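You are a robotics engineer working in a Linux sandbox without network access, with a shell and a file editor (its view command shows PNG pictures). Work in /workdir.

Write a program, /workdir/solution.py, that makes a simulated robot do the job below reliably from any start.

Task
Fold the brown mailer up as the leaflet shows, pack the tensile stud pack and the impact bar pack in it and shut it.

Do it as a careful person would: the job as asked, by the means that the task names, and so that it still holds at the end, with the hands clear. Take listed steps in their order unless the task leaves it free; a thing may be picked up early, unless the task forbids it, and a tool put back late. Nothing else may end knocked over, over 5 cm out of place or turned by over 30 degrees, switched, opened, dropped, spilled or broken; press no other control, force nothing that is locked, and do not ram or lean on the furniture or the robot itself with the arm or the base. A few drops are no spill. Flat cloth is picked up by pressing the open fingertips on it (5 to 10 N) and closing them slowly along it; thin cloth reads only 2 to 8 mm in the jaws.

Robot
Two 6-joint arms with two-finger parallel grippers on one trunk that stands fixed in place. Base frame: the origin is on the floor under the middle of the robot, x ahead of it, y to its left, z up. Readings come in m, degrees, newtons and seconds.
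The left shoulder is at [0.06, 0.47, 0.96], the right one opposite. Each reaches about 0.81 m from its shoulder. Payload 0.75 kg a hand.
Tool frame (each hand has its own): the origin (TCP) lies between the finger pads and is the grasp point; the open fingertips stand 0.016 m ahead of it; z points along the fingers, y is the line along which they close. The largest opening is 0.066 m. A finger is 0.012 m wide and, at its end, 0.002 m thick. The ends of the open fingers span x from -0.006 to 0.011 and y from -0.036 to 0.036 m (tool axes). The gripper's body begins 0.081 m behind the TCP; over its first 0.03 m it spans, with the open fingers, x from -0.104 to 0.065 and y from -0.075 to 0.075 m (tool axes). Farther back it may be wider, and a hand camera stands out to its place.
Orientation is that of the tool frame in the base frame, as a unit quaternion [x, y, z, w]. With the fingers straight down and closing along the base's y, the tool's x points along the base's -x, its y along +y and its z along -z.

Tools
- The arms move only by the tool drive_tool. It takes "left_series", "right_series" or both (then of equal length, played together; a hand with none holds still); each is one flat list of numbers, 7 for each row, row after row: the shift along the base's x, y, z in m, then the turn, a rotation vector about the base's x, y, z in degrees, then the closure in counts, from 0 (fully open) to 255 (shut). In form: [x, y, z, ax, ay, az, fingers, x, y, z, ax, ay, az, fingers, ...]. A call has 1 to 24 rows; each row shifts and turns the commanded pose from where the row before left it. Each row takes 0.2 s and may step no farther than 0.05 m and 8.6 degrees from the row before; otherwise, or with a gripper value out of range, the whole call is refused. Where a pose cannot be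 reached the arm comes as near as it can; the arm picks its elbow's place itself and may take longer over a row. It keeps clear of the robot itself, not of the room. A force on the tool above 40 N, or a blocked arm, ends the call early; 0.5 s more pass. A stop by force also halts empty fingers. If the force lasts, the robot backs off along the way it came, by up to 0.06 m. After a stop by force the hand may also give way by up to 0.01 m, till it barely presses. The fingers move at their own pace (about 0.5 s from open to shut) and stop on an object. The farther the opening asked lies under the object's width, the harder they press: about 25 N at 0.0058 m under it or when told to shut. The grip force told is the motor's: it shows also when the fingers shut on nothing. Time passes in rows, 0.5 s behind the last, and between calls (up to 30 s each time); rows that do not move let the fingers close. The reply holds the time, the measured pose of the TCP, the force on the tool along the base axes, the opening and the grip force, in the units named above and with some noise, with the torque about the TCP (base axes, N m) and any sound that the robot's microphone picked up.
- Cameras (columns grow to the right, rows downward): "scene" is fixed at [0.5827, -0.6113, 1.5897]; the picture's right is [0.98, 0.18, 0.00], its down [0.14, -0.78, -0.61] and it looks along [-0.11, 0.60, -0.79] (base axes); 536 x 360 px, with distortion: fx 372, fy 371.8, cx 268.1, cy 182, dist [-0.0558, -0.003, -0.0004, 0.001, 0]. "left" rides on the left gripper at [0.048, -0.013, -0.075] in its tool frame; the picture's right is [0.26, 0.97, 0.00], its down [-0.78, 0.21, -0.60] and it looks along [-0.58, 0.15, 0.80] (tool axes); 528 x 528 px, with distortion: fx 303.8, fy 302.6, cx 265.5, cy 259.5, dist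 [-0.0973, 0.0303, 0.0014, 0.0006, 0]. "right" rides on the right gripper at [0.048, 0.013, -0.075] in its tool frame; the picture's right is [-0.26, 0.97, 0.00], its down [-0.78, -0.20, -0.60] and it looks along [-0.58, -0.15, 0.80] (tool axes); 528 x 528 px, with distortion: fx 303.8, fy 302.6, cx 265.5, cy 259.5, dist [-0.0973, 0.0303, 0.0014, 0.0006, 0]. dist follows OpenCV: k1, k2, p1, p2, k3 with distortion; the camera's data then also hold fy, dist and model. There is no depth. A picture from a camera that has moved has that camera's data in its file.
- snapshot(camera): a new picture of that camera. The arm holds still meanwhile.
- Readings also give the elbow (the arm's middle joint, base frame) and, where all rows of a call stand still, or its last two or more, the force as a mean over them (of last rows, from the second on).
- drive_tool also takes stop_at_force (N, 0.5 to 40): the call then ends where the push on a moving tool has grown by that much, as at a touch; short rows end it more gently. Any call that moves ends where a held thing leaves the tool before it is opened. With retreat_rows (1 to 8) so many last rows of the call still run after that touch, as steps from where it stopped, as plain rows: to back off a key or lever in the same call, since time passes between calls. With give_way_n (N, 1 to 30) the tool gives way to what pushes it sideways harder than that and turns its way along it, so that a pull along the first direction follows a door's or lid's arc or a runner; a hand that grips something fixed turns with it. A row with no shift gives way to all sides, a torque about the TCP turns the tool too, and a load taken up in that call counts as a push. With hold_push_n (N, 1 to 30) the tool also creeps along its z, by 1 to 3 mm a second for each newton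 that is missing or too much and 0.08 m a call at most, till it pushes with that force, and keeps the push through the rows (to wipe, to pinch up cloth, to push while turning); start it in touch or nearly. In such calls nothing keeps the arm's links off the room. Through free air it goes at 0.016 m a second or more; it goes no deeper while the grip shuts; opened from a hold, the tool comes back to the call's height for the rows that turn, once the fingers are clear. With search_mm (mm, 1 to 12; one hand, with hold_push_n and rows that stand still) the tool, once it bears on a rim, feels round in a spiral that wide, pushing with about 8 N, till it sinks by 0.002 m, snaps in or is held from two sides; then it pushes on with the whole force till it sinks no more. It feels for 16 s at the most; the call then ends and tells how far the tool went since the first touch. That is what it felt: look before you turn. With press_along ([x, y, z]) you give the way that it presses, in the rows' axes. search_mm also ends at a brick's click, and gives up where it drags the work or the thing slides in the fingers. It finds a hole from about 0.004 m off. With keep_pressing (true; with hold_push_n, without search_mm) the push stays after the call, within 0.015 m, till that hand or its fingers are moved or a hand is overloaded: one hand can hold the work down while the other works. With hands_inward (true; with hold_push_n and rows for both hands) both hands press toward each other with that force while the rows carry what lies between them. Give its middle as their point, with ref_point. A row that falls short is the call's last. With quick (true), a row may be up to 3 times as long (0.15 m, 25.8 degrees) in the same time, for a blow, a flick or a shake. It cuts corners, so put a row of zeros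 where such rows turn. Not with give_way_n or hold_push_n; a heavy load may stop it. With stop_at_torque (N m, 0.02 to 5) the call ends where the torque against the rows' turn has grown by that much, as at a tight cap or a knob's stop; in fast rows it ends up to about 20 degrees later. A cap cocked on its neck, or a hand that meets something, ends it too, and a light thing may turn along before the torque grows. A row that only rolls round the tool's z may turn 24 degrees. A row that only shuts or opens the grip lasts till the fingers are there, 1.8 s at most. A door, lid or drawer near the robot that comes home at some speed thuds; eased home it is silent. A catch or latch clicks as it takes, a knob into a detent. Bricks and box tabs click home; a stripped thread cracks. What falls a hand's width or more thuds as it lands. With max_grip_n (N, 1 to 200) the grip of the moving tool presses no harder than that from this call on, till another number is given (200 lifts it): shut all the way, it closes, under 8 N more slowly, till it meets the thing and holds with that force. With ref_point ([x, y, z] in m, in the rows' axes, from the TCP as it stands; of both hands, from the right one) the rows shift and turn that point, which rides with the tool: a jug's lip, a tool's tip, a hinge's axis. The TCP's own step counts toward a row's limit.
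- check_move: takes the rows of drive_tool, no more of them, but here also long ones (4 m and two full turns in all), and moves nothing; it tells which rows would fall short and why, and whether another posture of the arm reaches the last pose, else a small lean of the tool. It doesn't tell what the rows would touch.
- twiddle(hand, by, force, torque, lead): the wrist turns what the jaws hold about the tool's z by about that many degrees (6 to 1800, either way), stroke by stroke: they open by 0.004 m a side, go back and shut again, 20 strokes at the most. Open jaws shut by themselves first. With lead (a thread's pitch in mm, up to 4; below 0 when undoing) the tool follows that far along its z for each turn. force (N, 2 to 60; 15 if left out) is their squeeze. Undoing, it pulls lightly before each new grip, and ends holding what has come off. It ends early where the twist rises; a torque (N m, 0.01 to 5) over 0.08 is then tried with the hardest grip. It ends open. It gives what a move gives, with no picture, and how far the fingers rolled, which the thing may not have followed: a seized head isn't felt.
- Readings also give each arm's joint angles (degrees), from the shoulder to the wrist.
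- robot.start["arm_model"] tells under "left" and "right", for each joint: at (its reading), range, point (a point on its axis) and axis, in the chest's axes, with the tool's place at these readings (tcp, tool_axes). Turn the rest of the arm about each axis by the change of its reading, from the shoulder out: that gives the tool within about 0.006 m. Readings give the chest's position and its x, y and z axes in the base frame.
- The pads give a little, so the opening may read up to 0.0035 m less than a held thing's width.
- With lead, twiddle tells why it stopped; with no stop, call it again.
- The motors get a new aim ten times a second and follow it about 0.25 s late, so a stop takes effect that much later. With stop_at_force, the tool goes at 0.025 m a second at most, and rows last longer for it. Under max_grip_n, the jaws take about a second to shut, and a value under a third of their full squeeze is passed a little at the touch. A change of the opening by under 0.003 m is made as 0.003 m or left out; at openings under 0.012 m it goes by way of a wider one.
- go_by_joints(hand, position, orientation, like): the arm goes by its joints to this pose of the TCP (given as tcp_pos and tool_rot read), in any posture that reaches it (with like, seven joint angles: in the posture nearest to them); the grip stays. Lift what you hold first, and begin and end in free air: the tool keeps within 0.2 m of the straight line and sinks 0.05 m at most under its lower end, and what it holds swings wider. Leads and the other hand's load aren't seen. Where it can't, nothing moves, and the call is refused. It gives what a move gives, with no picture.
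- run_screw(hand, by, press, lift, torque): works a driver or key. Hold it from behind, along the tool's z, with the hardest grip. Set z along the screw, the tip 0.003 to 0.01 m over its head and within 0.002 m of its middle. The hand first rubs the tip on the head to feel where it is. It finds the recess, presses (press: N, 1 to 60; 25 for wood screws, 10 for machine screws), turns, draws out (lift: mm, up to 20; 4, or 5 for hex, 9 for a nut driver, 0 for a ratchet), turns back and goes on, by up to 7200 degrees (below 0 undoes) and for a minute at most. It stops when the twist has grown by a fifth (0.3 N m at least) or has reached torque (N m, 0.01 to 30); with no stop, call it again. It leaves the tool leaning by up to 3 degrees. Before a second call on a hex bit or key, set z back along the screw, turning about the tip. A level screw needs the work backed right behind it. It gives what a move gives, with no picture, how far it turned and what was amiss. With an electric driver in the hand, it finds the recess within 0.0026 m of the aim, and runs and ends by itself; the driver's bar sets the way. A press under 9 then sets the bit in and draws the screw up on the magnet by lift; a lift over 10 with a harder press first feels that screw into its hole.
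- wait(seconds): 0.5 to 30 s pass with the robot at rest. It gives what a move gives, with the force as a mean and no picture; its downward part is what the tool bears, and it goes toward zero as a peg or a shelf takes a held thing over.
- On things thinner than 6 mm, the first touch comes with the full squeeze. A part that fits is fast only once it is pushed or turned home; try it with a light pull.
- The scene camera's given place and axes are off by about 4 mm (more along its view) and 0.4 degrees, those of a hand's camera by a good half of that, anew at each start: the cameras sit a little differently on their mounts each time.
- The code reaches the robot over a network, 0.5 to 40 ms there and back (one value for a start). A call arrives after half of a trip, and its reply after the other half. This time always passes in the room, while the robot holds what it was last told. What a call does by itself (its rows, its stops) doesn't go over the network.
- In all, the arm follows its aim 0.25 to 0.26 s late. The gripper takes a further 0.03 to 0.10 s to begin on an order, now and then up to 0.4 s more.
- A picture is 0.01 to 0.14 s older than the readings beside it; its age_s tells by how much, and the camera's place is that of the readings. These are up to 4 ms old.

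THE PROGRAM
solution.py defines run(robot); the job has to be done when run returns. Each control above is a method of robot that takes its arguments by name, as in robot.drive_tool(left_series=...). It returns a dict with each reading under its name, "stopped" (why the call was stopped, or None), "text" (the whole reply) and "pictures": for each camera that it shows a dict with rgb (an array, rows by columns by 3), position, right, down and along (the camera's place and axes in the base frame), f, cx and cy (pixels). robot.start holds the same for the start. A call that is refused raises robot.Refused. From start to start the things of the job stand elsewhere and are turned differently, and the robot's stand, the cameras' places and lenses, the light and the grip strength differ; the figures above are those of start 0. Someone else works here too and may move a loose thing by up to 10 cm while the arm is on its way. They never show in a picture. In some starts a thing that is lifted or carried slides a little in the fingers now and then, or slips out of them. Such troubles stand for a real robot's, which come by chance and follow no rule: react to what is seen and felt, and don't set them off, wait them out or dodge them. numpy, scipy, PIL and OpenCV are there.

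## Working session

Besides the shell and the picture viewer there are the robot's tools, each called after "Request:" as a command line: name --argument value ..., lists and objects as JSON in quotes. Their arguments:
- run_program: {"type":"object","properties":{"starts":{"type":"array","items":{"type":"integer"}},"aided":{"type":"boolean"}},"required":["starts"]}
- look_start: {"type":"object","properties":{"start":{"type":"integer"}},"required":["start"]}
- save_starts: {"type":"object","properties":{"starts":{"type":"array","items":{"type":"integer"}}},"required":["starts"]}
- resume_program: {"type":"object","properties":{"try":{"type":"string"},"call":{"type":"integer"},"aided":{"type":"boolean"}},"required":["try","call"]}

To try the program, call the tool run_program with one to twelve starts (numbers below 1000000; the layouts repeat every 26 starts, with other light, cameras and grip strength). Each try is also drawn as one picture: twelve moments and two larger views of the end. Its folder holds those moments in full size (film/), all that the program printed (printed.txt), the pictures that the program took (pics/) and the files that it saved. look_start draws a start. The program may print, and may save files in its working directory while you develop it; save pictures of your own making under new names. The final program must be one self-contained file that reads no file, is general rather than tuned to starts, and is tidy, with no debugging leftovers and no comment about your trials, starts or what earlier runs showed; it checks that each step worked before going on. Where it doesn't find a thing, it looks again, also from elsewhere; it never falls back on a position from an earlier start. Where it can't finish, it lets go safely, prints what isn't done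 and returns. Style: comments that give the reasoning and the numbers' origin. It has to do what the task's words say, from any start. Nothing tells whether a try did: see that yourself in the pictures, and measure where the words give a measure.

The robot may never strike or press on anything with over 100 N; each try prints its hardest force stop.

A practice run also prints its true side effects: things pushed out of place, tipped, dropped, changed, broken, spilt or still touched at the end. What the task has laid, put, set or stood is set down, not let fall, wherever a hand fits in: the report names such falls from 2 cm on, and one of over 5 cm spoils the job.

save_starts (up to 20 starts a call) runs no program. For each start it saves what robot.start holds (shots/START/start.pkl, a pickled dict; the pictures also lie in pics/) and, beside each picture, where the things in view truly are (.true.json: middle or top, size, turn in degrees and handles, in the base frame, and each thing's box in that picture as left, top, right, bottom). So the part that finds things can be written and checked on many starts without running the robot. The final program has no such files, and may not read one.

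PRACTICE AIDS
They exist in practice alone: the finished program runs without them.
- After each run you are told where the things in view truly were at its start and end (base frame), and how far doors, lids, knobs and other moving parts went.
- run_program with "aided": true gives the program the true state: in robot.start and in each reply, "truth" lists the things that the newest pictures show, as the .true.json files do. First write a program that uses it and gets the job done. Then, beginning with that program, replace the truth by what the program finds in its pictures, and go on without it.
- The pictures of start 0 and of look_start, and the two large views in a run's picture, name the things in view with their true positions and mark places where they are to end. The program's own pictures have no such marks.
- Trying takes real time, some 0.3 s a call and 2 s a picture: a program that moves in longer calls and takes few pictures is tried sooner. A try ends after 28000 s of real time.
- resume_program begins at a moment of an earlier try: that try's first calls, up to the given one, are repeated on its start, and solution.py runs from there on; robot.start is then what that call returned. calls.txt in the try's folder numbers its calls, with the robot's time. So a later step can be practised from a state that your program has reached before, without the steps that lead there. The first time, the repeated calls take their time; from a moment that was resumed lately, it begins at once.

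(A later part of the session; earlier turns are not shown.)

```bash
cd /workdir; cat dev/geo.py dev/bot.py
```

```text
import re, numpy as np, cv2, pickle, json, copy, time
from scipy.spatial.transform import Rotation as Rot
from scipy import ndimage
from scipy.optimize import least_squares
np.set_printoptions(precision=2, suppress=True, linewidth=200)
EX,EY,EZ=np.eye(3)
def unit(v):
    v=np.asarray(v,float); return v/np.linalg.norm(v)
def rv(R): return np.degrees(Rot.from_matrix(R).as_rotvec())
def rot(v): return Rot.from_rotvec(np.radians(v)).as_matrix()
def pose(R=np.eye(3),p=(0,0,0)):
    T=np.eye(4); T[:3,:3]=R; T[:3,3]=p; return T
def inv(T): return pose(T[:3,:3].T,-T[:3,:3].T@T[:3,3])
def ap(T,P): return np.asarray(P,float)@T[:3,:3].T+T[:3,3]
def about(p,v):
    R=rot(v); p=np.asarray(p,float); return pose(R,p-R@p)
def frame(z,y):
    z=unit(z); y=np.asarray(y,float); y=unit(y-z*(y@z)); return np.column_stack([np.cross(y,z),y,z])
DOWN=frame([0,0,-1],[0,1,0])

THICK=2.8
def mirror(half): return half+[(-x,y) for x,y in half[::-1]]
def build_panels():
    P={}
    def add(n,parent,hp,d,poly): P[n]=dict(parent=parent,at=np.array([*hp,0.]),axis=np.cross([*d,0.],EZ),out=np.array([*d,0.]),poly=np.array(poly,float))
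    add('base',None,(0,0),(1,0),mirror([(98.3,-61.5),(98.3,61.5)]))
    add('front','base',(0,-61.5),(0,-1),mirror([(95.3,-61.5),(95.3,-120.4),(10.5,-120.4),(9.1,-115.2),(5.3,-111.3)])+[(0,-110)][:0])
    add('back','base',(0,61.5),(0,1),mirror([(95.3,61.5),(95.3,120.6)]))
    add('lid','back',(0,120.6),(0,1),mirror([(87.3,120.6),(87.3,240.1)]))
    add('tuck','lid',(0,240.1),(0,1),mirror([(82.5,240.1),(82.5,270.6),(80.8,279),(76.1,286.2),(68.9,290.9),(60.5,292.6)]))
    for s,k in((-1,'L'),(1,'R')):
        f=lambda poly,t=1:[(s*x,t*y) for x,y in poly]
        ear=[(94.9,64.3),(149,64.3),(152.5,68),(152.5,102.5),(128,116.5),(94.9,118.7)]
        add('fear'+k,'front',(s*94.9,-90),(s,0),f(ear,-1))
        add('bear'+k,'back',(s*94.9,90),(s,0),f(ear))
        add('outer'+k,'base',(s*98.3,0),(s,0),f([(98.3,-63),(157.4,-63),(157.4,63),(98.3,63)]))
        add('top'+k,'outer'+k,(s*157.4,0),(s,0),f([(157.4,-59.7),(164.1,-59.7),(164.1,59.7),(157.4,59.7)]))
        add('inner'+k,'top'+k,(s*164.1,0),(s,0),f([(164.1,-59.7),(221.7,-56.5),(221.7,56.5),(164.1,59.7)]))
        add('wing'+k,'lid',(s*87,180),(s,0),f([(87,123),(100,125),(110,131.5),(120,142.5),(130,157.5),(137.2,173),(137.2,215.8),(87,233.7)]))
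    return P
PANELS=build_panels(); NAMES=list(PANELS); HINGES=NAMES[1:]
SLOTS=[np.array([(s*89.6,t*19.6),(s*93.7,t*19.6),(s*93.7,t*44.8),(s*89.6,t*44.8)]) for s in(-1,1) for t in(-1,1)]
def panel_poses(B,ang):
    T={'base':B}
    for n in HINGES:
        p=PANELS[n]; T[n]=T[p['parent']]@about(p['at'],p['axis']*ang.get(n,0.))
    return T
class Cam:
    def __init__(s,pic):
        s.rgb=pic['rgb']; s.size=s.rgb.shape[1::-1]; s.free=None; s.arms=(); R=np.column_stack([pic['right'],pic['down'],pic['along']]); U,_,V=np.linalg.svd(R)
        s.T0=pose(U@V,np.array(pic['position'])*1000); s.T=s.T0.copy()
        s.K=np.array([[pic['f'],0,pic['cx']],[0,pic.get('fy',pic['f']),pic['cy']],[0,0,1.]]); s.dist=np.array(pic.get('dist',np.zeros(5)),float)
    def px(s,P):
        Q=ap(inv(s.T),P); z=np.maximum(Q[...,2],1e-3); x=Q[...,0]/z; y=Q[...,1]/z; r=x*x+y*y; k1,k2,p1,p2,k3=s.dist
        r=np.minimum(r,2.5); g=1+k1*r+k2*r*r+k3*r**3
        return np.stack([s.K[0,0]*(x*g+2*p1*x*y+p2*(r+2*x*x))+s.K[0,2],s.K[1,1]*(y*g+p1*(r+2*y*y)+2*p2*x*y)+s.K[1,2]],-1)
def samp(im,uv): return cv2.remap(im,uv[...,0].astype(np.float32),uv[...,1].astype(np.float32),cv2.INTER_LINEAR,borderMode=cv2.BORDER_REPLICATE)
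class Chain:
    def __init__(s,m,chest=(0,0,960.)):
        j=[0,1,3,4,5,6]; s.at=np.array(m['at'])[j]; s.lim=np.array(m['range'])[j]
        s.pt=np.array(m['point'])[j]*1000+chest; s.ax=np.array([unit(m['axis'][k]) for k in j])
        U,_,V=np.linalg.svd(np.array(m['tool_axes']).T); s.T0=pose(U@V,np.array(m['tcp'])*1000+chest)
    def moved(s,X):
        c=copy.copy(s); c.pt=ap(X,s.pt); c.ax=s.ax@X[:3,:3].T; c.T0=X@s.T0; return c
    def fk(s,q,full=False):
        T=np.eye(4); pts=[]; axs=[]
        for p,a,d in zip(s.pt,s.ax,q-s.at):
            pts.append(ap(T,p)); axs.append(T[:3,:3]@a); T=T@about(p,a*d)
        return (T@s.T0,np.array(pts),np.array(axs)) if full else T@s.T0
    def jac(s,q):
        T,p,a=s.fk(q,True); return T,np.vstack([np.cross(a,T[:3,3]-p).T*np.pi/180,a.T])
    def ik(s,T,q):
        q=np.array(q,float)
        for _ in range(60):
            A,J=s.jac(q); e=np.r_[(T-A)[:3,3],rv(T[:3,:3]@A[:3,:3].T)]
            if abs(e).max()<1e-3: break
            d=np.linalg.solve(J.T@J+1e-4*np.eye(6),J.T@e); q+=d/max(1,abs(d).max()/15)
        return q,abs(e).max()
    def grav(s,q):
        T,p,a=s.fk(q,True); u=unit(p[2]-p[1])
        L=[(p[1]+226*u-24*np.cross(a[1],u),.8,1),(p[2]+(p[4]-p[2])*.49,1.11,2),(ap(T,[0,0,-106]),1.12,5)]
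        return sum(np.einsum('ij,ij->i',np.cross(c-p,-EZ*9.81e-3*m),a)*(np.arange(6)<=last) for c,m,last in L)
HANDS=('left','right'); JI=[0,1,3,4,5,6]
SHORT={'front wall':'front','back wall':'back','lid':'lid','tuck flap':'tuck'}
for s_,k_ in(('left','L'),('right','R')):
    SHORT.update({s_+' front ear':'fear'+k_,s_+' back ear':'bear'+k_,s_+' outer wall':'outer'+k_,s_+' wall top':'top'+k_,s_+' inner wall':'inner'+k_,s_+' lid wing':'wing'+k_})
TIP=np.array([4.5,0,16.]); DELTA=np.array([.2,.85,.55,.25,.15,.4])
KP=np.array([1.45,4.6,4.3,.5,1.25,.2])
SH={'left':np.array([60,470,960.]),'right':np.array([60,-470,960.])}
LOGF=open('log.txt','w')
def log(*a): print(*a,file=LOGF,flush=True)
def interp(A,B,u): return pose(rot(rv(B[:3,:3]@A[:3,:3].T)*u)@A[:3,:3],A[:3,3]+u*(B-A)[:3,3])
def at(p,z,y,tip=TIP):
    R=frame(z,y); return pose(R,np.asarray(p,float)-R@tip)
def dirn(az,el):
    a,e=np.radians([az,el]); return np.array([np.cos(a)*np.cos(e),np.sin(a)*np.cos(e),-np.sin(e)])
def cnt(w): return float(np.clip(255*(1-w/66),0,255))
def hor(az): return dirn(az,0)
SAG=np.array([0,.118,.132,.36,.36,0]); F0=np.array([.305,.219,.391,.111,.096,.324]); F1=np.array([0,.4,.11,.3,.26,0])
class Stop(Exception): pass
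class Saver(pickle.Pickler):
    def persistent_id(s,o): return o.__name__ if isinstance(o,type) and o.__name__ in('Arm','Chain','Cam','Pack','Mailer','Shape','Label') else None
    def reducer_override(s,o): return (object.__new__,(type(o),),{k:v for k,v in vars(o).items() if k not in('soft','M')}) if type(o).__name__ in('Arm','Chain','Cam','Pack','Mailer','Shape','Label') else NotImplemented
class Loader(pickle.Unpickler):
    def persistent_load(s,n): return globals()[n]
def dump(o,f):
    with open(f,'wb') as F: Saver(F).dump(o)
def load(f): return Loader(open(f,'rb')).load()
class Arm:
    pt=TIP; pinching=lost=False
    def __init__(s,h,st):
        s.h=h; s.ch=s.told=Chain(st['arm_model'][h]); s.off=np.zeros(6); s.s=np.zeros(6); s.read(st)
        s.cmd=s.C=s.Tr.copy(); s.qd=s.q.copy(); s.g=0; s.lens=Cam(st['pictures'][h]); s.lens.rgb=None; s.HE=inv(s.Tr)@s.lens.T0
        s.x=np.c_[np.zeros(6),np.ones(6)]; s.P=np.tile(np.diag([.2**2,.25**2]),(6,1,1)); s.f=np.zeros(3); s.qh=s.q.copy(); s.run=np.zeros(6); s.way=0.; s.fr=F0
    def read(s,r):
        h=s.h; s.Tr=pose(Rot.from_quat(r[h+'_tool_rot']).as_matrix(),np.array(r[h+'_tcp_pos'])*1000)
        q=np.array(r[h+'_joint angles'])[JI]; A,J=s.told.jac(q); W=np.array([10,10,10,15,15,15.])
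        e=np.r_[(s.Tr-A)[:3,3],rv(s.Tr[:3,:3]@A[:3,:3].T)]*W; J=J*W[:,None]
        s.q=q+np.linalg.solve(J.T@J+900*np.eye(6),J.T@e); s.F=np.array(r[h+'_contact_force']); s.w=r[h+'_grip_width']*1000
    @property
    def T(s): return s.ch.fk(s.q+s.off)
    @property
    def width(s): return 66*(1-s.g/255)
    @property
    def goal(s): return s.ch.fk(s.qd+s.off)
    @property
    def force(s):
        T,p,a=s.ch.fk(s.q+s.off,True); J=np.cross(a,ap(T,s.pt)-p)/1000; W=1/(KP*np.array([.15,.5,.4,.3,.25,.3]))
        return s.f+np.linalg.lstsq(J*W[:,None],KP*(s.qd-s.q)*W,rcond=None)[0]
    def row(s,T):
        q,e=s.ch.ik(T,s.qd+s.off); q=q-s.off
        if e>.5 or (q<s.ch.lim[:,0]+1).any() or (q>s.ch.lim[:,1]-1).any(): raise RuntimeError(f'{s.h} unreachable {T[:3,3]} {q} {e}')
        return s.rowq(q)
    def rowq(s,q):
        d=q-s.qh; mv=abs(d)>[.03,.03,.04,.1,.1,.2]; sg=np.where(mv,np.sign(d),s.s)
        s.run=np.where(sg==s.s,s.run,0)+abs(d)*mv; s.s=sg; s.qh=np.where(mv,q,s.qh); s.way+=abs(q-s.qd)[:5].max(); s.qd=q; return s.send()
    def lead(s):
        T,p,a=s.ch.fk(s.qd+s.off,True); push=np.einsum('ij,j->i',np.cross(a,ap(T,s.pt)-p),s.f)/1000/KP
        sag=-SAG*s.ch.grav(s.qd+s.off); s.fr=s.s*(F0+F1*abs(sag+push*SAG*KP)); return sag+s.x[:,0]+s.fr*s.x[:,1]+push
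    def send(s):
        s.C=s.told.fk(s.qd+s.lead()); return s.stay()
    def stay(s): return s.C,s.g
    def halted(s):
        """at a stop the robot gives up its command and holds the arm where it is"""
        s.cmd=s.told.fk(s.q-SAG*s.ch.grav(s.q+s.off)); s.lost=True
    def rest(s): s.qd=s.q.copy(); s.qh=s.q.copy(); s.f=np.zeros(3); s.run*=0; s.C=s.cmd
    def learn(s):
        A,G=s.T,s.goal; e=np.linalg.norm(ap(A,TIP)-ap(G,TIP)); er=np.linalg.norm(rv(A[:3,:3]@G[:3,:3].T))
        if e>6 or er>2.5 or s.lost: log('  off aim',s.h,(ap(A,TIP)-ap(G,TIP)).round(),round(er,1),'lost'*s.lost)
        s.lost|=bool(e>14 or abs(s.x[:,0]).max()>1.5)
        if s.lost: s.qh=s.q.copy(); s.run*=0; return
        s.P[:,0,0]+=min(s.way,60)*.0005+.0002; s.way=0.
        for j in np.where(s.run>.3)[0]:
            H=np.array([1,s.fr[j]]); K=s.P[j]@H/(H@s.P[j]@H+[.09,.1,.15,.2,.17,.22][j]**2); s.x[j]+=K*np.clip(s.qd[j]-s.q[j],-.8,.8); s.P[j]-=np.outer(K,H@s.P[j])
        s.qh=s.q.copy(); s.run*=0
class Bot:
    holder=None; things={}; clicks=presses=0; ease=1.; pressed=False; busy=()
    def __init__(s,robot):
        s.r=robot; s.truth={}; s.true={}; s.ang=dict.fromkeys(HINGES,0.); s.n=0; s.scene=np.eye(4); s.latched=set(); s.packs=[]; s.packed=[]
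        s.A={h:Arm(h,robot.start) for h in HANDS}; s.L,s.R=s.A['left'],s.A['right']; s.take(robot.start,0)
    def take(s,r,n=1):
        s.n+=n
        if 'left_tcp_pos' in r:
            for a in s.A.values(): a.read(r)
        s.fresh=[]
        for t in r.get('truth',[]):
            s.truth[t['name']]=t; k=SHORT.get(t['name'][13:])
            if k: s.true[k]=t['now']; s.fresh.append(k)
        odd=[l for l in r['text'].split('\n') if not any(k in l for k in('stops so far','time:','_tcp_pos','_tool_rot','_contact_force','_mean force','_ft_torque','_grip_','_joint angles','_elbow','joints allow','chest ','taken'))]
        s.clicks+=sum(l.count('click') for l in r['text'].split('\n') if l.startswith('heard')); s.time=r.get('time',getattr(s,'time',0))
        if odd and n and not r.get('stopped'): log('  ODD',s.n,odd)
        return r
    def mark(s,name):
        dump({k:v for k,v in vars(s).items() if k!='r'},f'state_{s.n}.pkl'); log('MARK',name,'call',s.n,'t',round(s.time))
    @staticmethod
    def restore(robot,run,call):
        b=Bot.__new__(Bot); vars(b).update(load(f'/workdir/runs/{run}/state_{call}.pkl')); b.r=robot; b.take(robot.start,0); return b
    def B(s):
        m=s.truth['brown mailer']; return pose(rot([0,0,m['yaw']]),(m['centre'][0]*1000,m['centre'][1]*1000,741.4))
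    def eye(s,h,T,w=66):
        """the hand's camera with the tool at T"""
        a=s.A[h]; o=s.A[OTHER[h]]; cam=copy.copy(a.lens); cam.T=T@a.HE; cam.free=finger_mask(cam,a.HE,w); cam.arms=swept(o,[(o.T,o.w)]); return cam
    def snap(s,c):
        pic=s.take(s.r.snapshot(camera=c))['pictures'][c]
        if c in s.A: a=s.A[c]; cam=s.eye(c,a.T,a.w); cam.q=a.q.copy(); cam.rgb=pic['rgb']
        else: cam=Cam(pic); cam.T=s.scene@cam.T; cam.arms=np.vstack([swept(a,[(a.T,a.w)]) for a in s.A.values()])
        cam.name=c; return cam
    def drive(s,aims,**kw):
        """plays the commands (for each hand a list of pose and closure) as rows of the allowed length"""
        path={h:[(s.A[h].cmd,0)] for h in aims}; step=lambda A,B:np.r_[(B-A)[:3,3]/1000,rv(B[:3,:3]@A[:3,:3].T)].round(7)
        for row in zip(*aims.values()):
            D=np.array([step(p[-1][0],C) for p,(C,g) in zip(path.values(),row)]); n=int(max(np.linalg.norm(D[:,:3],axis=1).max()/.049,np.linalg.norm(D[:,3:],axis=1).max()/8.5))+1
            for p,(C,g) in zip(path.values(),row): p+=[(interp(p[-1][0],C,(k+1)/n),g) for k in range(n)]
        for i in range(0,len(p)-1,24):
            r=s.take(s.r.drive_tool(**{h+'_series':[float(x) for (A,_),(B,g) in zip(p[i:i+24],p[i+1:]) for x in(*step(A,B),g)] for h,p in path.items()},**kw))
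            for h,p in path.items(): s.A[h].cmd=p[min(i+24,len(p)-1)][0]
            if r['stopped']:
                log('STOP',s.n,r['stopped'][:60],i,len(p)-1,[a.F.round() for a in s.A.values()])
                for a in s.A.values(): a.halted()
                if 'held thing' in r['stopped']:
                    k=min(i+int(re.search(r'row (\d+)',r['stopped'])[1])+1,len(p)-1); return s.drive({h:path[h][k:] if h in path else [a.stay()]*(len(p)-k) for h,a in s.A.items()},**kw)
                for a in s.A.values(): a.rest()
                s.ease=max(.7,s.ease*.87); raise Stop()
            short=re.findall(r"([^:]*); short by ([\d.]+) m and ([\d.]+) deg",r['text']); blocked=[s.A[h] for h in path if h+' hand out of reach' in r['text']]
            for a in blocked: a.lost=True; a.cmd=pose(a.Tr[:3,:3],a.cmd[:3,3])
            if blocked and not(short and all('posture' in t and float(m)<.004 and float(d)<7 for t,m,d in short)):
                for a in blocked: a.halted(); a.rest()
                raise Stop()
        return r
    def go(s,left=None,right=None,v=150.,w=30.,hold=0,g={},free=True,**kw):
        P={h:[t if isinstance(t,tuple) else (t,None,None) for t in (T if isinstance(T,list) else [T])] for h,T in(('left',left),('right',right)) if T is not None}
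        m=max(len(p) for p in P.values()); P={h:p+[p[-1]]*(m-len(p)) for h,p in P.items()}; rows={h:[] for h in P}
        for h in P: s.A[h].g=g.get(h,s.A[h].g)
        for k in range(m):
            S={h:s.A[h].goal for h in P}
            n=max(1,*[int(np.ceil(max(np.linalg.norm(ap(P[h][k][0],TIP)-ap(S[h],TIP))/v,np.linalg.norm(rv(P[h][k][0][:3,:3]@S[h][:3,:3].T))/w)*5-1e-6)) for h in P])
            for h in P:
                a=s.A[h]; T,f,wd=P[h][k]; f0,g0=a.f,a.g; E=pose(p=a.pt)
                for u in (np.arange(n)+1)/n:
                    if f is not None: a.f=f0+u*(s.B0[:3,:3]@np.array(f,float)-f0)
                    if wd is not None: a.g=g0+u*(cnt(wd)-g0)
                    rows[h].append(a.row(interp(S[h]@E,T@E,u)@inv(E)))
                    if s.holder and s.holder[0] not in P:
                        o=s.A[s.holder[0]]; o.f=-EZ*s.holder[1]-.7*a.f*[1,1,0]; rows.setdefault(o.h,[]).append(o.send())
        for h in rows: rows[h]+=[s.A[h].stay()]*hold
        r=s.drive(rows,**kw)
        if free:
            for h in P: s.A[h].learn()
        return r
    def settle(s,*hands,tol=1.2,n=3):
        for _ in range(n):
            H=[h for h in hands if np.linalg.norm(ap(s.A[h].T,TIP)-ap(s.A[h].goal,TIP))>tol]
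            if not H: break
            s.drive({h:[s.A[h].rowq(s.A[h].qd)] for h in H})
            for h in H: a=s.A[h]; a.run+=.3*(a.run>0); a.learn()
    def sync(s,h):
        a=s.A[h]; T=pose(p=[0,0,15])@a.Tr; s.take(s.r.go_by_joints(hand=h,position=[float(x) for x in T[:3,3]/1000],orientation=[float(x) for x in Rot.from_matrix(T[:3,:3]).as_quat()],like=[float(x) for x in np.insert(a.q,2,0)]))
        a.cmd=T; a.rest(); a.lost=False; a.x[:,0]=0; a.P[:,0]=a.P[:,:,0]=0; a.P[:,0,0]=.04
    def grip(s,h,g,n=3,**kw):
        s.A[h].g=g; return s.drive({h:[s.A[h].stay()]*n},**kw)
    def tip(s,h,tip=None): return ap(inv(s.B0)@s.A[h].T,s.A[h].pt if tip is None else tip)
    def say(s,tag,*names,hands=HANDS):
        m=s.truth.get('brown mailer',dict(centre=s.B0[:3,3]/1000,yaw=0,tilt=0)); d=ap(inv(s.B0),np.array(m['centre'])*1000)
        log(s.n,tag,*[f'{h[0]} tip {s.tip(h).round(1)} err {(s.tip(h)-ap(inv(s.B0)@s.A[h].goal,s.A[h].pt)).round(1)} P {(s.B0[:3,:3].T@s.A[h].force).round(1)}' for h in hands],'raw',*[round(np.linalg.norm(a.F)) for a in s.A.values()],'box',d.round(0),m['yaw'],m['tilt'],*[f"{n}={s.true.get(n)}{'' if n in s.fresh else '?'}" for n in names])
PARK={'left':pose(DOWN,[330,300,1020]),'right':pose(DOWN,[330,-300,1020])}
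```

```bash
cd /workdir; cat dev/plan2.py dev/stage.py dev/job.py
```

```text
def spin(axis,deg):
    K=np.cross(np.eye(3),axis); t=np.radians(deg)[...,None,None]; return np.eye(3)+np.sin(t)*K+(1-np.cos(t))*(K@K)
def arc(c,r,th,out,up=EZ,off=0.):
    t=np.radians(th); e=np.cos(t)*out+np.sin(t)*up; n=np.sin(t)*out-np.cos(t)*up; return np.asarray(c,float)+r*e+off*n
def place(x,y,yaw): return pose(rot([0,0,yaw]),[x,y,741.4])
class Reach:
    def __init__(s,ch):
        T,p,a=ch.fk(np.zeros(6),True); s.ch=ch; s.S=p[1]; s.a=a; s.R0=T[:3,:3]; s.w=ap(inv(T),p[4]); s.er=np.cross(a[1],EZ)
        s.L=np.linalg.norm([p[2]-p[1],p[4]-p[2]],axis=1); s.p0=[np.arctan2(-d[2],d@s.er) for d in(p[2]-p[1],p[4]-p[2])]
        s.E=np.column_stack([a[3],a[4],np.cross(a[3],a[4])])
    def __call__(s,T):
        W=T[:,:3,:3]@s.w+T[:,:3,3]; d=W-s.S; x,y=d@s.er,d@s.a[1]; az=np.degrees(np.arctan2(y,x)); r=np.hypot(x,y); D=np.hypot(r,d[:,2]); l1,l2=s.L
        pit=np.arctan2(-d[:,2],r); p1=pit-np.arccos(np.clip((D*D+l1*l1-l2*l2)/(2*D*l1),-1,1)); p2=pit+np.arccos(np.clip((D*D+l2*l2-l1*l1)/(2*D*l2),-1,1))
        q2=np.degrees(p1-s.p0[0]); q23=np.degrees(p2-s.p0[1]); A=spin(EZ,az); M=s.E.T@np.swapaxes(A@spin(s.a[1],q23),1,2)@T[:,:3,:3]@s.R0.T@s.E
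        q=np.column_stack([az*s.a[0][2],q2,q23-q2,*np.degrees([np.arctan2(M[:,1,0],-M[:,2,0]),np.arccos(np.clip(M[:,0,0],-1,1)),np.arctan2(M[:,0,1],M[:,0,2])])])
        elbow=s.S+l1*(np.cos(p1)[:,None]*(A@s.er)-np.sin(p1)[:,None]*EZ)
        return q,W,elbow,l1+l2-D
FINGER=np.array([(4.5,1.5,12,4),(4.5,4,-2,9),(2,9,-22,15),(-12,13,-46,15),(12,13,-46,15),(0,13,-66,20)],float)
BODY=np.array([(0,y,-88,24) for y in(-56,-20,20,56)]+[(48,0,-77,22),(-45,0,-108,30),(-78,0,-108,30),(0,0,-120,34),(0,0,-160,36),(0,0,-200,36)],float)
FOREARM=np.array([.17,.34,.5,.67,.84,1]); RAD=np.r_[FINGER[:,3],FINGER[:,3],BODY[:,3],[32]*6]; NF=2*len(FINGER)
BOXES=np.array([(0,0,-87.5,25,75,12.5),(45,0,-77,20,28,15),(-64.5,0,-110,39.5,28,29.5),(0,0,-165,32,36,65)],np.float32)
CORNERS=np.array([(x,y,16.) for x in(0,9.5) for y in(-2,2)])
def balls(a,T,w):
    q,W,E,slack=Reach(a.ch)(T); F=FINGER[:,:3]+[0,w/2,0]; C=np.vstack([F,F*[1,-1,1],BODY[:,:3]])
    return np.concatenate([C@np.swapaxes(T[:,:3,:3],1,2)+T[:,None,:3,3],W[:,None]+(E-W)[:,None]*FOREARM[:,None]],1),q,slack
def gap_box(P,T,half,rad=RAD):
    d=abs((P-T[:3,3])@T[:3,:3])-half; return np.linalg.norm(np.maximum(d,0),axis=-1)+np.minimum(d.max(-1),0)-rad
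def hand_gaps(T,w,P):
    """least distances of the points P from the fingers and from the gripper's body, for each pose"""
    if not len(P): return np.full((2,len(T)),99.)
    P=P[np.linalg.norm(P-T[:,:3,3].mean(0),axis=1)<290]
    if not len(P): return np.full((2,len(T)),99.)
    R=T[:,:3,:3].astype(np.float32); P=(P-T[0,:3,3]).astype(np.float32); o=np.einsum('ni,nij->jn',T[:,:3,3]-T[0,:3,3],T[:,:3,:3]).astype(np.float32)
    x,y,z=[R[:,:,k]@P.T-o[k][:,None] for k in range(3)]; y=abs(y); t=y-np.float32(w/2); a=16-z; f=np.maximum(-t,-a)
    for g in((t-2-.39*a)/1.073,(x-10-.27*a)/1.036,(-x-.5-.42*a)/1.085,np.maximum(t,abs(x))-27,a-97): np.maximum(f,g,out=f)
    body=np.min([np.maximum(np.maximum(abs(x-c[0])-c[3],y-c[4]),abs(z-c[2])-c[5]).min(1) for c in BOXES],0)
    return np.array([f.min(1),body])
def panel_points(poly,step=7.,grid=16.):
    P=[a+(b-a)*u for a,b in zip(poly,np.roll(poly,-1,0)) for u in np.arange(0,1,1/np.ceil(np.linalg.norm(b-a)/step))]; lo,hi=poly.min(0),poly.max(0)
    P+=[(x,y) for x in np.arange(lo[0]+grid/2,hi[0],grid) for y in np.arange(lo[1]+grid/2,hi[1],grid) if cv2.pointPolygonTest(poly.astype(np.float32),(x,y),True)>4]
    return np.c_[P,np.zeros(len(P))]
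CLOUD={n:panel_points(p['poly']) for n,p in PANELS.items()}
def card(B,ang,names=HINGES):
    T=panel_poses(np.eye(4),ang); P=np.vstack([np.zeros((0,3))]+[ap(T[n],CLOUD[n]) for n in names]); return ap(B,P[P[:,2]>4])
PLATE=(pose(p=[30,0,800]),np.array([150,600,30.]))
EASY=dict(mount=30,elbow=10,reach=30,limit=12,wrist=20,plate=25,table=15,things=25,hands=35,body=25,finger=9,touch=12)
def penalty(m): return sum(10*(np.maximum(1-v/EASY[k],0))**2+100*(v<-5*(k=='finger')) for k,v in m.items())
def margins(b,h,T,w,cloud,touch=(),avoid=None,keep=None,things=None):
    a=b.A[h]; P,q,slack=balls(a,T,w); lim=a.ch.lim; qq=q-a.off
    m=dict(mount=(np.linalg.norm(P[:,:-3,:2]-SH[h][:2],axis=2)-RAD[:-3]).min(1)-80,elbow=160-q[:,2],reach=slack-12,limit=np.minimum(qq-lim[:,0],lim[:,1]-qq).min(1)-2,wrist=q[:,4]-10,plate=gap_box(P,*PLATE).min(1)-3,table=(P[:,NF:,2]-RAD[NF:]).min(1)-b.B0[2,3])
    things=(standing(b)+lying(b) if b.things else ()) if things is None else things
    if things: m['things']=np.min([gap_box(P,*t).min(1) for t in things],0)
    k=np.arange(len(T))
    def prune(n):
        nonlocal k,m,P
        if keep is not None and len(k)>n: i=np.argsort(penalty(m)+keep[k])[:n]; k=k[i]; P=P[i]; m={n_:v[i] for n_,v in m.items()}
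    prune(1500)
    if avoid is None: o=b.A[OTHER[h]]; avoid=swept(o,[(o.goal,o.width)])
    if len(avoid):
        Q=P.reshape(-1,3); d=np.sqrt(np.maximum((Q*Q).sum(1)[:,None]+(avoid[:,:3]**2).sum(1)-2*Q@avoid[:,:3].T,0))-avoid[:,3]; m['hands']=(d.min(1).reshape(len(P),-1)-RAD).min(1)
    prune(900); f,body=hand_gaps(T[k],w,cloud)-1.4; ft,bt=hand_gaps(T[k],w,touch)-1.4
    m.update(finger=f,body=np.minimum(body,bt)-2,touch=ft+12)
    return m,q[k],k
OTHER=dict(left='right',right='left')
def swept(a,poses):
    S=np.vstack([np.c_[balls(a,T[None],w)[0][0],RAD] for T,w in poses]); return S[np.unique(np.round(S/[14,14,14,6]),axis=0,return_index=True)[1]]
def all_orientations(top=72,step=9,roll=15):
    R=[]
    for l in range(0,top+1,step):
        n=max(1,round(360*np.sin(np.radians(l))/step))
        for az in np.arange(n)*360/n: R.append(rot(hor(az+90)*l)@spin(EZ,np.arange(0,360,roll))@DOWN)
    return np.concatenate(R)
ANY=all_orientations()
def tilted(out,lean,side,flip): return rot(np.cross(EZ,out)*lean)@rot(out*side)@frame(-EZ,out*flip)
class At:
    """one waypoint with its choice of tool orientations, in the box frame"""
    def __init__(s,p,R=ANY,w=0.,pt=TIP,n=None,cost=0.,ang={},touch=(),skip=(),back=0.,f=(0,0,0),things=None,B=None):
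        s.R=R=np.asarray(R); s.w=w; s.ang=ang; s.touch=touch; s.skip=skip; s.f=np.asarray(f,float); s.things=things; s.cost=cost+np.zeros(len(R)); s.pt=np.broadcast_to(np.asarray(pt,float),(len(R),3))
        s.p=np.asarray(p,float)-back*R[:,:,2]
        if n is not None: s.p=s.p-np.outer((np.einsum('nij,kj,i->nk',R,CORNERS-TIP,n)).max(1),n)
        s.T=np.tile(np.eye(4),(len(R),1,1)); s.T[:,:3,:3]=R; s.T[:,:3,3]=s.p-np.einsum('nij,nj->ni',R,s.pt); s.B=B
class Way:
    """the chosen pose of a waypoint"""
    @property
    def T(s): return (s.b.B0 if s.B is None else s.B)@s.local
    def __init__(s,b,at,i): s.b=b; s.B=at.B; s.local=at.T[i]; s.R=at.R[i]; s.p=at.p[i]; s.pt=at.pt[i]; s.w=at.w; s.f=at.f; s.ang=at.ang; s.i=i
def plan(b,h,S,tag='',avoid=None,extra=(),turn=30.,stiff=1.,strict=True,same=False):
    """the chain of orientations through the waypoints S that keeps best clear and turns least"""
    def scene(s):
        B=b.B0 if s.B is None else s.B; ang={**b.ang,**s.ang}; names=[n for n in HINGES if n not in s.touch and n not in s.skip]
        M=b.B0 if B is I4 else B; return B,np.vstack([card(M,ang,names),*extra]),card(M,ang,s.touch)
    C=[scene(s) for s in S]; L=[]; picks=[]
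    if same:
        bound=sum(penalty(margins(b,h,B@s.T,s.w,(),(),(),None,s.things)[0])+s.cost for s,(B,_,_) in zip(S,C)); order=np.argsort(bound); total=np.inf
        for k in np.array_split(order,len(order)//400+1):
            if bound[k[0]]>=min(total,150) and picks: break
            M=[margins(b,h,B@s.T[k],s.w,cloud,touch,avoid,None,s.things) for s,(B,cloud,touch) in zip(S,C)]; c=sum(penalty(m)+s.cost[k] for s,(m,_,_) in zip(S,M))+sum(200*(abs(u[1]-v[1]).max(1)>60) for u,v in zip(M,M[1:])); i=c.argmin()
            if c[i]<total: total=c[i]; picks=[(k[i],q[i],{n:v[i] for n,v in m.items()}) for m,q,_ in M]
    else:
        for s,(B,cloud,touch) in zip(S,C):
            m,q,k=margins(b,h,B@s.T,s.w,cloud,touch,avoid,s.cost,s.things); c=penalty(m)+s.cost[k]; R=s.R[k].reshape(-1,9); prev=None
            if L:
                c0,q0,R0=L[-1][:3]; d=np.degrees(np.arccos(np.clip((R@R0.T-1)/2,-1,1))); dq=np.max([abs(q[:,j,None]-q0[:,j]) for j in(3,5)],0)
                t=c0+200*(dq>60)+stiff*(d/12)**2+(dq/40)**2+200*(d>turn); prev=t.argmin(1); c=c+t.min(1)
            L.append((c,q,R,prev,k,m))
        i=L[-1][0].argmin(); total=L[-1][0][i]
        for c,q,R,prev,k,m in L[::-1]:
            picks.insert(0,(k[i],q[i],{n:v[i] for n,v in m.items()})); i=i if prev is None else prev[i]
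    out=[]; low={}
    for s,(B,_,_),(i,q,m) in zip(S,C,picks):
        out.append(Way(b,s,i)); out[-1].q=q; out[-1].low={n:round(v) for n,v in m.items() if v<EASY[n]*.6}
        for n,v in m.items(): low[n]=min(low.get(n,99),v)
    b.last=total; b.low={k:round(v) for k,v in low.items() if v<EASY[k]*.6}
    if tag: log('plan',tag,h,round(total),b.low)
    if strict and total>=100+10*len(S): raise Stop()
    return out
def travel(b,h,T,w=None,v=55.,extra=()):
    if b.A[h].lost: b.sync(h)
    a=b.A[h]; rc=Reach(a.ch); q0=a.qd+a.off; q1=a.ch.ik(T,rc(T[None])[0][0])[0]; cloud=np.vstack([card(b.B0,b.ang),*extra]); w0=a.width; w=w0 if w is None else w; best=None
    def lifted(T,z,pull):
        p=T[:3,3]; return rc(pose(T[:3,:3],p+[0,0,z]+pull*unit((SH[h]-p)*[1,1,0]))[None])[0][0]
    for cost,z,pull in((0,0,0),(1,60,0),(2,60,80),(2.5,130,40),(3,130,140),(4,200,120),(4.5,60,200),(5,260,200)):
        K=[q0,q1] if z==0 else [q0,lifted(a.goal,z,pull),lifted(T,z,pull),q1]; Q=[]
        for qa,qb in zip(K,K[1:]):
            n=int((abs(qb-qa)*[1.9,1.9,1.5,1.2,1.2,1]).max()/(v/5)*1.3)+1; Q+=list(qa+(qb-qa)*((np.arange(n)+1)/n)[:,None])
        m,*_=margins(b,h,np.array([a.ch.fk(q) for q in Q]),max(w,w0),cloud); m['body']=np.minimum(m['body'],m.pop('finger')); c=penalty(m).max()+cost
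        if not best or c<best[0]: best=(c,Q,m)
        if best[0]<=cost+.5: break
    if best[0]>8: log('travel',h,{k:round(x.min()) for k,x in best[2].items() if x.min()<EASY[k]*.6})
    a.g=cnt(w); rows=[]
    Q=[q0]+best[1]
    for q in Q[1:-1]+[Q[-2]+(Q[-1]-Q[-2])*u for u in(.55,.85,1)]:
        q=q-a.off; A,C=a.ch.fk(a.qd),a.ch.fk(q); n=int(max(np.linalg.norm((A-C)[:3,3])/40,np.linalg.norm(rv(A[:3,:3].T@C[:3,:3]))/7))+1; qa=a.qd
        rows+=[a.rowq(qa+(q-qa)*(k+1)/n) for k in range(n)]
    b.drive({h:rows}); a.learn()
def over(v,lo,hi): return np.maximum(np.maximum(lo-v,v-hi),0)
STAGE=dict(via=lambda x,y,a:(over(x,260,395)/10)**2+(over(y,10,200)/10)**2,
    loosen=lambda x,y,a:0*x,
    back=lambda x,y,a:(over(x,240,385)/10)**2+(over(y,10,235)/10)**2+(over(a,-66,-8)/3)**2,
    front=lambda x,y,a:(over(x,335,390)/8)**2+(over(y,10,210)/12)**2+(over(a,-66,-46)/3)**2+(over(x+y+3*a,0,344)/15)**2,
    sides=lambda x,y,a:(over(x,345,385)/10)**2+(over(y,25,120)/10)**2+(over(a,-94,-85)/2)**2,
    close=lambda x,y,a:(over(x,365,385)/12)**2+(over(y,35,62)/10)**2+(over(a,-88,-80)/3)**2)
def pose_row(T): return V(*T[:2,3],yaw_of(T))[None]
def footprint(ang):
    T=panel_poses(I4,ang); P=np.vstack([ap(T[n],panel_points(PANELS[n]['poly'],18.,999.)) for n in NAMES]); return P[P[:,2]<25]*[1,1,0]
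def laid(X,P):
    c,s=np.cos(np.radians(X[:,2:])),np.sin(np.radians(X[:,2:])); return np.stack([X[:,:1]+c*P[:,0]-s*P[:,1],X[:,1:2]+s*P[:,0]+c*P[:,1],0*c*P[:,0]+750],-1)
def board_gap(b,X,P): Q=laid(X,P); return np.min([gap_box(Q,T,h+EZ*20,0).min(1) for T,h in lying(b)],0)
def plate_gap(X,wall):
    P=np.vstack([card(I4,{wall:t},[wall[0]+'earL']) for t in range(30,150,6)]); P=P[P[:,2]>27]; return laid(X,P[cv2.convexHull(P[:,:2].astype(np.float32),returnPoints=False)[:,0]])[...,0].min(1)-180
def pose_cost(b,X,stage):
    """how badly the mailer lies at X (rows of x, y, yaw) for a stage"""
    on_mat=lambda *P:ap(inv(b.mat),laid(X,V(*P)))[...,:2]; c=STAGE[stage](*X.T)
    c=c+(over(on_mat((98,-61),(-98,-61))[...,1].min(1),-265,999)/15)**2+(over(on_mat((60,0),(-60,0))[...,1].min(1),-215,999)/10)**2+(over(abs(on_mat((0,0))[:,0]).max(1),0,160)/25)**2
    rim=lambda *P:(abs(abs(on_mat(*P)).max(2)-193)<11).sum(1)*1.5
    if stage=='loosen':
        P=[(x,-120) for x in(75,40,-40,-75)]; Q=laid(X,V(*P)); c=(np.minimum((over(on_mat(*P)[...,1],-999,-221)/3)**2,7)+(over(Q[...,0]-.3*np.maximum(Q[...,1],0),205,999)/5)**2).min(1)+pose_cost(b,X,'back')
    elif stage=='back': c=c+(over(on_mat((-112,225))[:,0,1],-999,118)/5)**2+(over(plate_gap(X,'back'),-8,999)/10)**2
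    else: c=c+(over(on_mat((-137,140),(137,140))[...,1].max(1),-999,215 if stage=='front' else 170)/10)**2
    if stage=='front': c=c+(over(plate_gap(X,'front'),8,999)/2)**2+(over(board_gap(b,X,V((80,-135))),25,999)/8)**2
    if stage=='sides': c=c+rim((222,0),(-222,0))+(over(board_gap(b,X,V((235,0))),30,999)/10)**2
    return c
LOW,STEP,SIZE=V(235,5,-98),V(10,10,4),(18,24,23)
def choose_pose(b,stages):
    """where the mailer should lie for the first of these stages (and the later ones, if that costs little), and the way there"""
    X0=V(*b.B0[:2,3],yaw_of(b.B0)); P=footprint(b.ang); X=LOW+STEP*np.indices(SIZE).reshape(3,-1).T; gap0=board_gap(b,X0[None],P)[0]
    gap=np.concatenate([board_gap(b,x,P) for x in np.array_split(X,20)]); least=min(gap0-1.5,10)
    cost=lambda X:pose_cost(b,X,stages[0])+sum(np.minimum(pose_cost(b,X,s),3)*.6 for s in stages[1:])
    far=lambda A,B:np.linalg.norm((A-B)*[1,1,2.5],axis=-1); c=cost(X)+(over(gap,20,999)/8)**2+100*(gap<5)+2+far(X,X0)/150; stay=cost(X0[None])[0]+(over(gap0,12,999)/8)**2*(b.ang['back']>60)
    def clear(A,B):
        Q=A+(B-A)*np.linspace(.1,1,10)[:,None,None]; return ndimage.map_coordinates(gap.reshape(SIZE),np.moveaxis((Q-LOW)/STEP,-1,0),order=1,mode='nearest').min(0)>=least
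    M=X[clear(X0,X)&(pose_cost(b,X,'via')<2)]
    for i in np.argsort(c)[:300]:
        if c[i]>=stay: break
        if clear(X0,X[i][None])[0]: return [place(*X[i])]
        via=M[clear(M,X[i])]
        if len(via): return [place(*via[(far(via,X0)+far(via,X[i])).argmin()]),place(*X[i])]
    return []
def rest_height(b,p):
    """the height of the middle of a pack that lies flat at p"""
    inside=lambda T,*half:(abs(ap(inv(T),p)[:2])<half).all()
    return b.B0[2,3]+(15.1 if inside(b.board,75,100) else 9.9 if inside(b.B0,92,60) else 7.1 if inside(b.mat,200,200) else 5.1)
def pack_view(b,P,earlier):
    a=b.R; p=P.T[:3,3]; T,q,c=view_poses(b,'right',p,(200,250,300),90); D=(T@a.HE)[:,:3,3]-p; far=np.linalg.norm(D,axis=1); c=c+far/40+(np.linalg.norm(D[:,:2],axis=1)/D[:,2])**2*3+abs(q-a.qd).max(1)/50
    for cam in earlier: c=c+over(np.linalg.norm(D/far[:,None]-unit(cam.T[:3,3]-p),axis=1),.4,9)*25
    travel(b,'right',T[c.argmin()],66); b.take(b.r.wait(seconds=.5)); return b.snap('right')
STOW=pose(DOWN,[280,-520,1020])
def see_pack(b,P):
    cams=[]; share=0
    for k in range(5):
        L=P.label(); L.T[2,3]=b.B0[2,3]+12
        if k in(2,4) and share<.4: travel(b,'right',STOW); search(L,b.snap('scene'),grid((230,800,5),(-420,300,5),(0,180,8)),3,24); P.T=L.T
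        cam=pack_view(b,P,cams); cams.append(cam); L=P.label(); L.T[2,3]=rest_height(b,L.T[:3,3])
        if not P.seen or search(L,cam,near(L.T,36,3,36,4),2.5,32)<.5: search(L,cam,near(P.T,130,4,88,5),2.5,24)
        L.T[2,3]=rest_height(b,L.T[:3,3]); search(L,cam,near(L.T,12,1.5,6,2),2.5,32); share=refine(L,[cam],(5,5,.5,.3,.3,4),(5,3,2,2))
        if b.truth:
            t=b.truth[P.name]; T=pose(rot(EZ*t['yaw']),np.array(t['centre'])*1000); dump((cam,P.name,T),f'pack_{b.n}.pkl'); log('  see',P.name[:3],k,'%.2f'%share,T[:3,3].round(),t['yaw'],t['tilt'],'err',(L.T-T)[:3,3].round(1),round(wrap(yaw_of(L.T)-t['yaw'],180),1),'in box',ap(inv(b.B()),T[:3,3]).round(),round(wrap(t['yaw']-yaw_of(b.B()),180)))
        if share>.4:
            moved=np.linalg.norm((L.T-P.T)[:2,3]); P.T=pose(rot(EZ*yaw_of(L.T)),L.T[:3,3]); P.seen=True
            if moved<70 and share>.7-.1*k: return
    raise Stop()
def nudge(b,W):
    R=Hand(b,'right'); R.arrive(W[:2]); R.say('above'); R.follow(W[2:4],v=20); R.say('on'); R.follow(W[4:-2],v=30); R.say('nudged'); R.follow(W[-2:],v=60)
def in_hand(b,P):
    """looks whether the pack is where it should be before or between the fingers, and corrects its pose"""
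    cam=b.snap('right'); L=P.label(); share=refine(L,[cam],(4,4,1.5,3,3,3),(25,16,10,6,3,2)); D=L.T-P.T; log('  held %.2f'%share,L.count,round(b.R.w),D[:3,3].round(1),rv(L.T[:3,:3]@P.T[:3,:3].T).round(1),*[('true',(np.array(b.truth[P.name]['centre'])*1000-L.T[:3,3]).round(1),b.truth[P.name]['tilt'])]*bool(b.truth)); dump((cam,P.name,P.T),f'held_{b.n}.pkl')
    if share>.3: P.T=L.T
    return share>.3
def carry(b,P,W):
    R=Hand(b,'right'); R.arrive(W[:2]); T0=P.T; seen=in_hand(b,P); d=(P.T-T0)[:3,3]*[1,1,0]; P.T=pose(p=d)@T0; need(seen and np.linalg.norm(d)<10); X=pose(p=d)
    if W[2].w<66: b.grip('right',cnt(W[2].w),2)
    R.go(X@W[2].T,v=80); b.settle('right'); need(np.linalg.norm((R.a.T-R.a.goal)[:3,3])<7); pinch(b,'right',10); R.say('grip'); need(abs(R.a.w-P.size[1])<5); y=b.R.T[:3,1]*[1,1,0]; P.T=pose(p=y*(y@(b.R.T-P.T)[:3,3]))@P.T; rel=inv(b.R.T)@P.T
    def check(): P.T=b.R.T@rel; need(abs(R.a.w-P.size[1])<5); in_hand(b,P); return inv(b.R.T)@P.T
    R.go(X@W[3].T,v=60); rel=check(); R.go(*[w.T for w in W[4:10]],v=120); b.settle('right'); R.say('over'); rel=check()
    R.go(W[10].T,v=100); R.go(W[11].T,v=20,hold=1,free=False); R.say('down'); T=b.R.T@rel; P.T=pose(rot(EZ*yaw_of(T)),T[:3,3]); release(b,'right',P.size[1]+7); R.go(W[12].T,v=40)
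def push_back(b):
    R=Hand(b,'right'); b.grip('right',255,3); U=ANY[ANY[:,2,2]<-.8]
    S=[At(R.aim,[R.R],pt=R.a.pt)]+[At(p,U,n=EY,cost=(U[:,0,1]*3)**2) for p in((0,-26,36),(0,-31,9),(0,15,9),(0,5,40),(0,0,90))]
    W=R.plan(S,'push',turn=25); R.follow(W[1:3],free=True); R.follow(W[3:4],v=25); R.follow(W[4:],free=True)
def in_box(b,P): p=ap(inv(b.B0),P.cloud); return (abs(p[:,:2])<(93,63)).all() and p[:,2].max()<42
def fetch(b,P,G,o):
    """packs the pack if the mailer is ready for it; before that, only brings it to where it can be taken then"""
    R=Hand(b,'right'); travel(b,'left',PARK['left'])
    for k in range(6):
        see_pack(b,P); P.packed=len(b.latched)==2 and in_box(b,P)
        if P.packed: return
        if not o.packed and (k==0 or kind=='nudge' or Q is o): see_pack(b,o)
        kind,Q,W,T,c,low=choose_move(b,P,G,[o]); log('move',kind,Q.name,round(c),low,T[:3,3].round(),round(yaw_of(T))); need(c<200)
        if kind=='in' and len(b.latched)<2: P.handy=True; return
        if kind=='nudge': nudge(b,W); Q.T=T; continue
        carry(b,Q,W); Q.moves+=1
        if kind=='in' and P is b.packs[0]: P.packed=True; push_back(b); P.T=b.B0@pose(p=[0,35,10])
        else: R.go(R.T(R.aim+EZ*70))
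def wings(b):
    L,R=Hand(b,'left'),Hand(b,'right'); L.names=R.names=('wingL','wingR','lid','back','tuck')
    def let_go(s,sx): release(b,s.h); p=s.aim-s.R[:,2]*30; s.go(s.T(p),s.T(p+(sx*35,0,10)),s.T(p+(sx*45,0,70)),v=60)
    WL=L.plan(wing_way(b,'L',b.ang['lid']),'wing',avoid=(),same=True); WR=R.plan(wing_way(b,'R',-2),'wing',avoid=(),same=True)
    L.arrive(WL[:2]); glance(b,'right'); L.follow(WL[2:3],80,free=True); b.settle('left'); pinch(b,'left'); L.say('pinched'); L.follow(WL[3:6],v=40); b.ang['lid']=-2; L.say('up',True)
    R.arrive(WR[:3]); pinch(b,'right'); R.say('pinched')
    b.go(left=[w.T for w in WL[6:16]],right=[w.T for w in WR[6:16]],v=40,w=25,free=False); b.ang.update(lid=46,wingL=90,wingR=90); L.dwell(10); let_go(L,-1); L.say('L free',True)
    W=L.plan(lid_way(b,-10,75,(47,54,61,68)),'lid'); L.arrive(W[:2]); L.follow(W[2:3],v=25,hold=2); let_go(R,1); R.say('R free',True)
    L.follow(W[3:],v=40,hold=2); L.dwell(25); L.say('held',True); b.ang['lid']=52; L.follow(W[-2:0:-1],loaded=False,v=50); L.leave(); look(b,lid=(-10,75),tuck=(-14,14),wingL=(0,96,4),wingR=(0,96,4))
def tuck(b):
    L,R=Hand(b,'left'),Hand(b,'right'); L.names=R.names=('wingL','wingR','lid','back','tuck'); t0=b.ang['tuck']; T=[]
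    if t0<35: T=R.plan(tuck_way(b,'R'),'tuck',avoid=(),same=True); b.ang['tuck']=50
    C=R.plan(corner_way(b,1),'corner',avoid=(),same=True); b.ang['tuck']=t0
    S=L.plan(backstop_way(b),'stop',avoid=volume(b,'right',T+C),same=True); L.arrive(S[:2]); glance(b,'right'); L.follow(S[2:],v=20,hold=1); L.say('stop'); b.holder=('left',0)
    if T:
        R.arrive(T[:3]); pinch(b,'right'); R.say('pinched'); R.follow(T[4:10],w=30); R.say('bent',True)
        R.dwell(10); R.follow(T[10:12]); release(b,'right'); b.ang['tuck']=50; R.follow(T[13:],v=60,free=True); R.look(lid=(36,70),tuck=(0,80)); b.mark('creased')
    C=R.plan(corner_way(b,1),'corner',same=True); R.arrive(C[:2])
    R.trace(C[2:],v=30,tag='corner',snap=(3,6,9)); R.dwell(15); R.say('dwelt',True)
    b.ang.update(lid=73,tuck=100); R.leave(); L.leave(); look(b,lid=(40,94),tuck=(20,116,3))
def press_home(b):
    L=Hand(b,'left'); L.names=('wingL','wingR','lid','back','tuck','front')
    W=L.plan(lid_way(b,0,95,(b.ang['lid'],82,91),4),'lid'); L.arrive(W[:2]); L.follow(W[2:],v=25,hold=2)
    L.to(L.p,f=-EZ*8,hold=3); L.dwell(25); b.ang.update(lid=91,tuck=89); b.pressed=True; L.leave(); look(b,lid=(60,96,1))
STAGES=['loosen','back','front','sides','close']
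def position(b,stage):
    for _ in range(4):
        W=choose_pose(b,STAGES[STAGES.index(stage):])
        if not W: break
        log('position',stage,[(*map(round,T[:2,3]),round(yaw_of(T))) for T in W]); (move_box if b.ang['back']>60 else shift)(b,W[0])
def withdraw(b):
    b.holder=None
    for h in HANDS:
        s=Hand(b,h); s.a.qd=s.a.q.copy(); s.a.f=O; b.drive({h:[s.a.send()]})
        if s.a.pinching: release(b,h,min(66,s.a.w+12))
        try: s.leave()
        except (Stop,RuntimeError): log('withdraw',*where())
    D=b.busy and b.busy[0][:5]=='outer' and Side(b.busy[0][-1])
    if D and b.ang[b.busy[0]]>80: look(b,slack=18,either=(D.rolled,D.sprung))
    else: look(b,slack=18,**{n:(b.ang[n]-40,b.ang[n]+40,3) for n in b.busy})
def step(b,name,stage,busy,done,op,tries=4,needed=True):
    tried=False; b.ease=1.
    for k in range(tries):
        if done(): break
        tried=True; b.mark(name); log('=====',name,k)
        try: b.busy=(); stage and position(b,stage); b.busy=busy; op()
        except (Stop,RuntimeError): log('FAILED',*where()); withdraw(b)
    tried and log('DONE' if done() else 'GAVE UP',name,{k:round(v) for k,v in (b.true or b.ang).items() if k in busy or k in('front','back','lid')}); need(done() or not needed)
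def job(b,last=''):
    A=lambda n:b.ang[n]; eared=lambda:max(A(e+k) for e in('fear','bear') for k in'LR')>40; T,I=b.packs
    steps=[('loosen','loosen',('front',),lambda:A('front')>7,lambda:loosen_front(b)),('back','back',('back','lid'),lambda:A('back')>70 or eared(),lambda:raise_back(b)),('front','front',('front',),lambda:A('front')>72 or eared(),lambda:raise_front(b))]
    steps+=[('ears'+k,'sides',('fear'+k,'bear'+k),lambda k=k:min(A('fear'+k),A('bear'+k))>=75,lambda k=k:fold_ears(b,k)) for k in'RL']+[('side'+k,'sides',Side(k).names,lambda k=k:k in b.latched,lambda k=k:latch_side(b,k)) for k in'RL']
    get={T:lambda:fetch(b,T,pose(p=[0,-5,10]),I),I:lambda:fetch(b,I,pose(rot(EZ*90),[30,-19,10]),T)}
    steps=[('ready '+P.name[:3],None,(),lambda P=P:P.handy or A('back')>30,get[P],2,False) for P in sorted(b.packs,key=lambda P:np.linalg.norm(P.T[:3,3]-SH['right']))]+steps
    steps+=[(P.name[:3],'close',(),lambda P=P:P.packed,get[P]) for P in b.packs]
    steps+=[('wings','close',('lid','wingL','wingR'),lambda:A('lid')>42 and min(A('wingL'),A('wingR'))>60,lambda:(look(b),wings(b))),('tuck','close',('lid','tuck'),lambda:A('tuck')>80,lambda:tuck(b)),('press','close',('lid',),lambda:b.pressed and A('lid')+A('back')>172,lambda:press_home(b))]
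    for s in steps:
        step(b,*s)
        if s[0]==last: break
    b.mark('end')
def begin(robot):
    b=Bot(robot); survey(b); b.packs=[Pack(n,b.board) for n in KINDS]
    for P in b.packs: see_pack(b,P)
    look(b); return b
```

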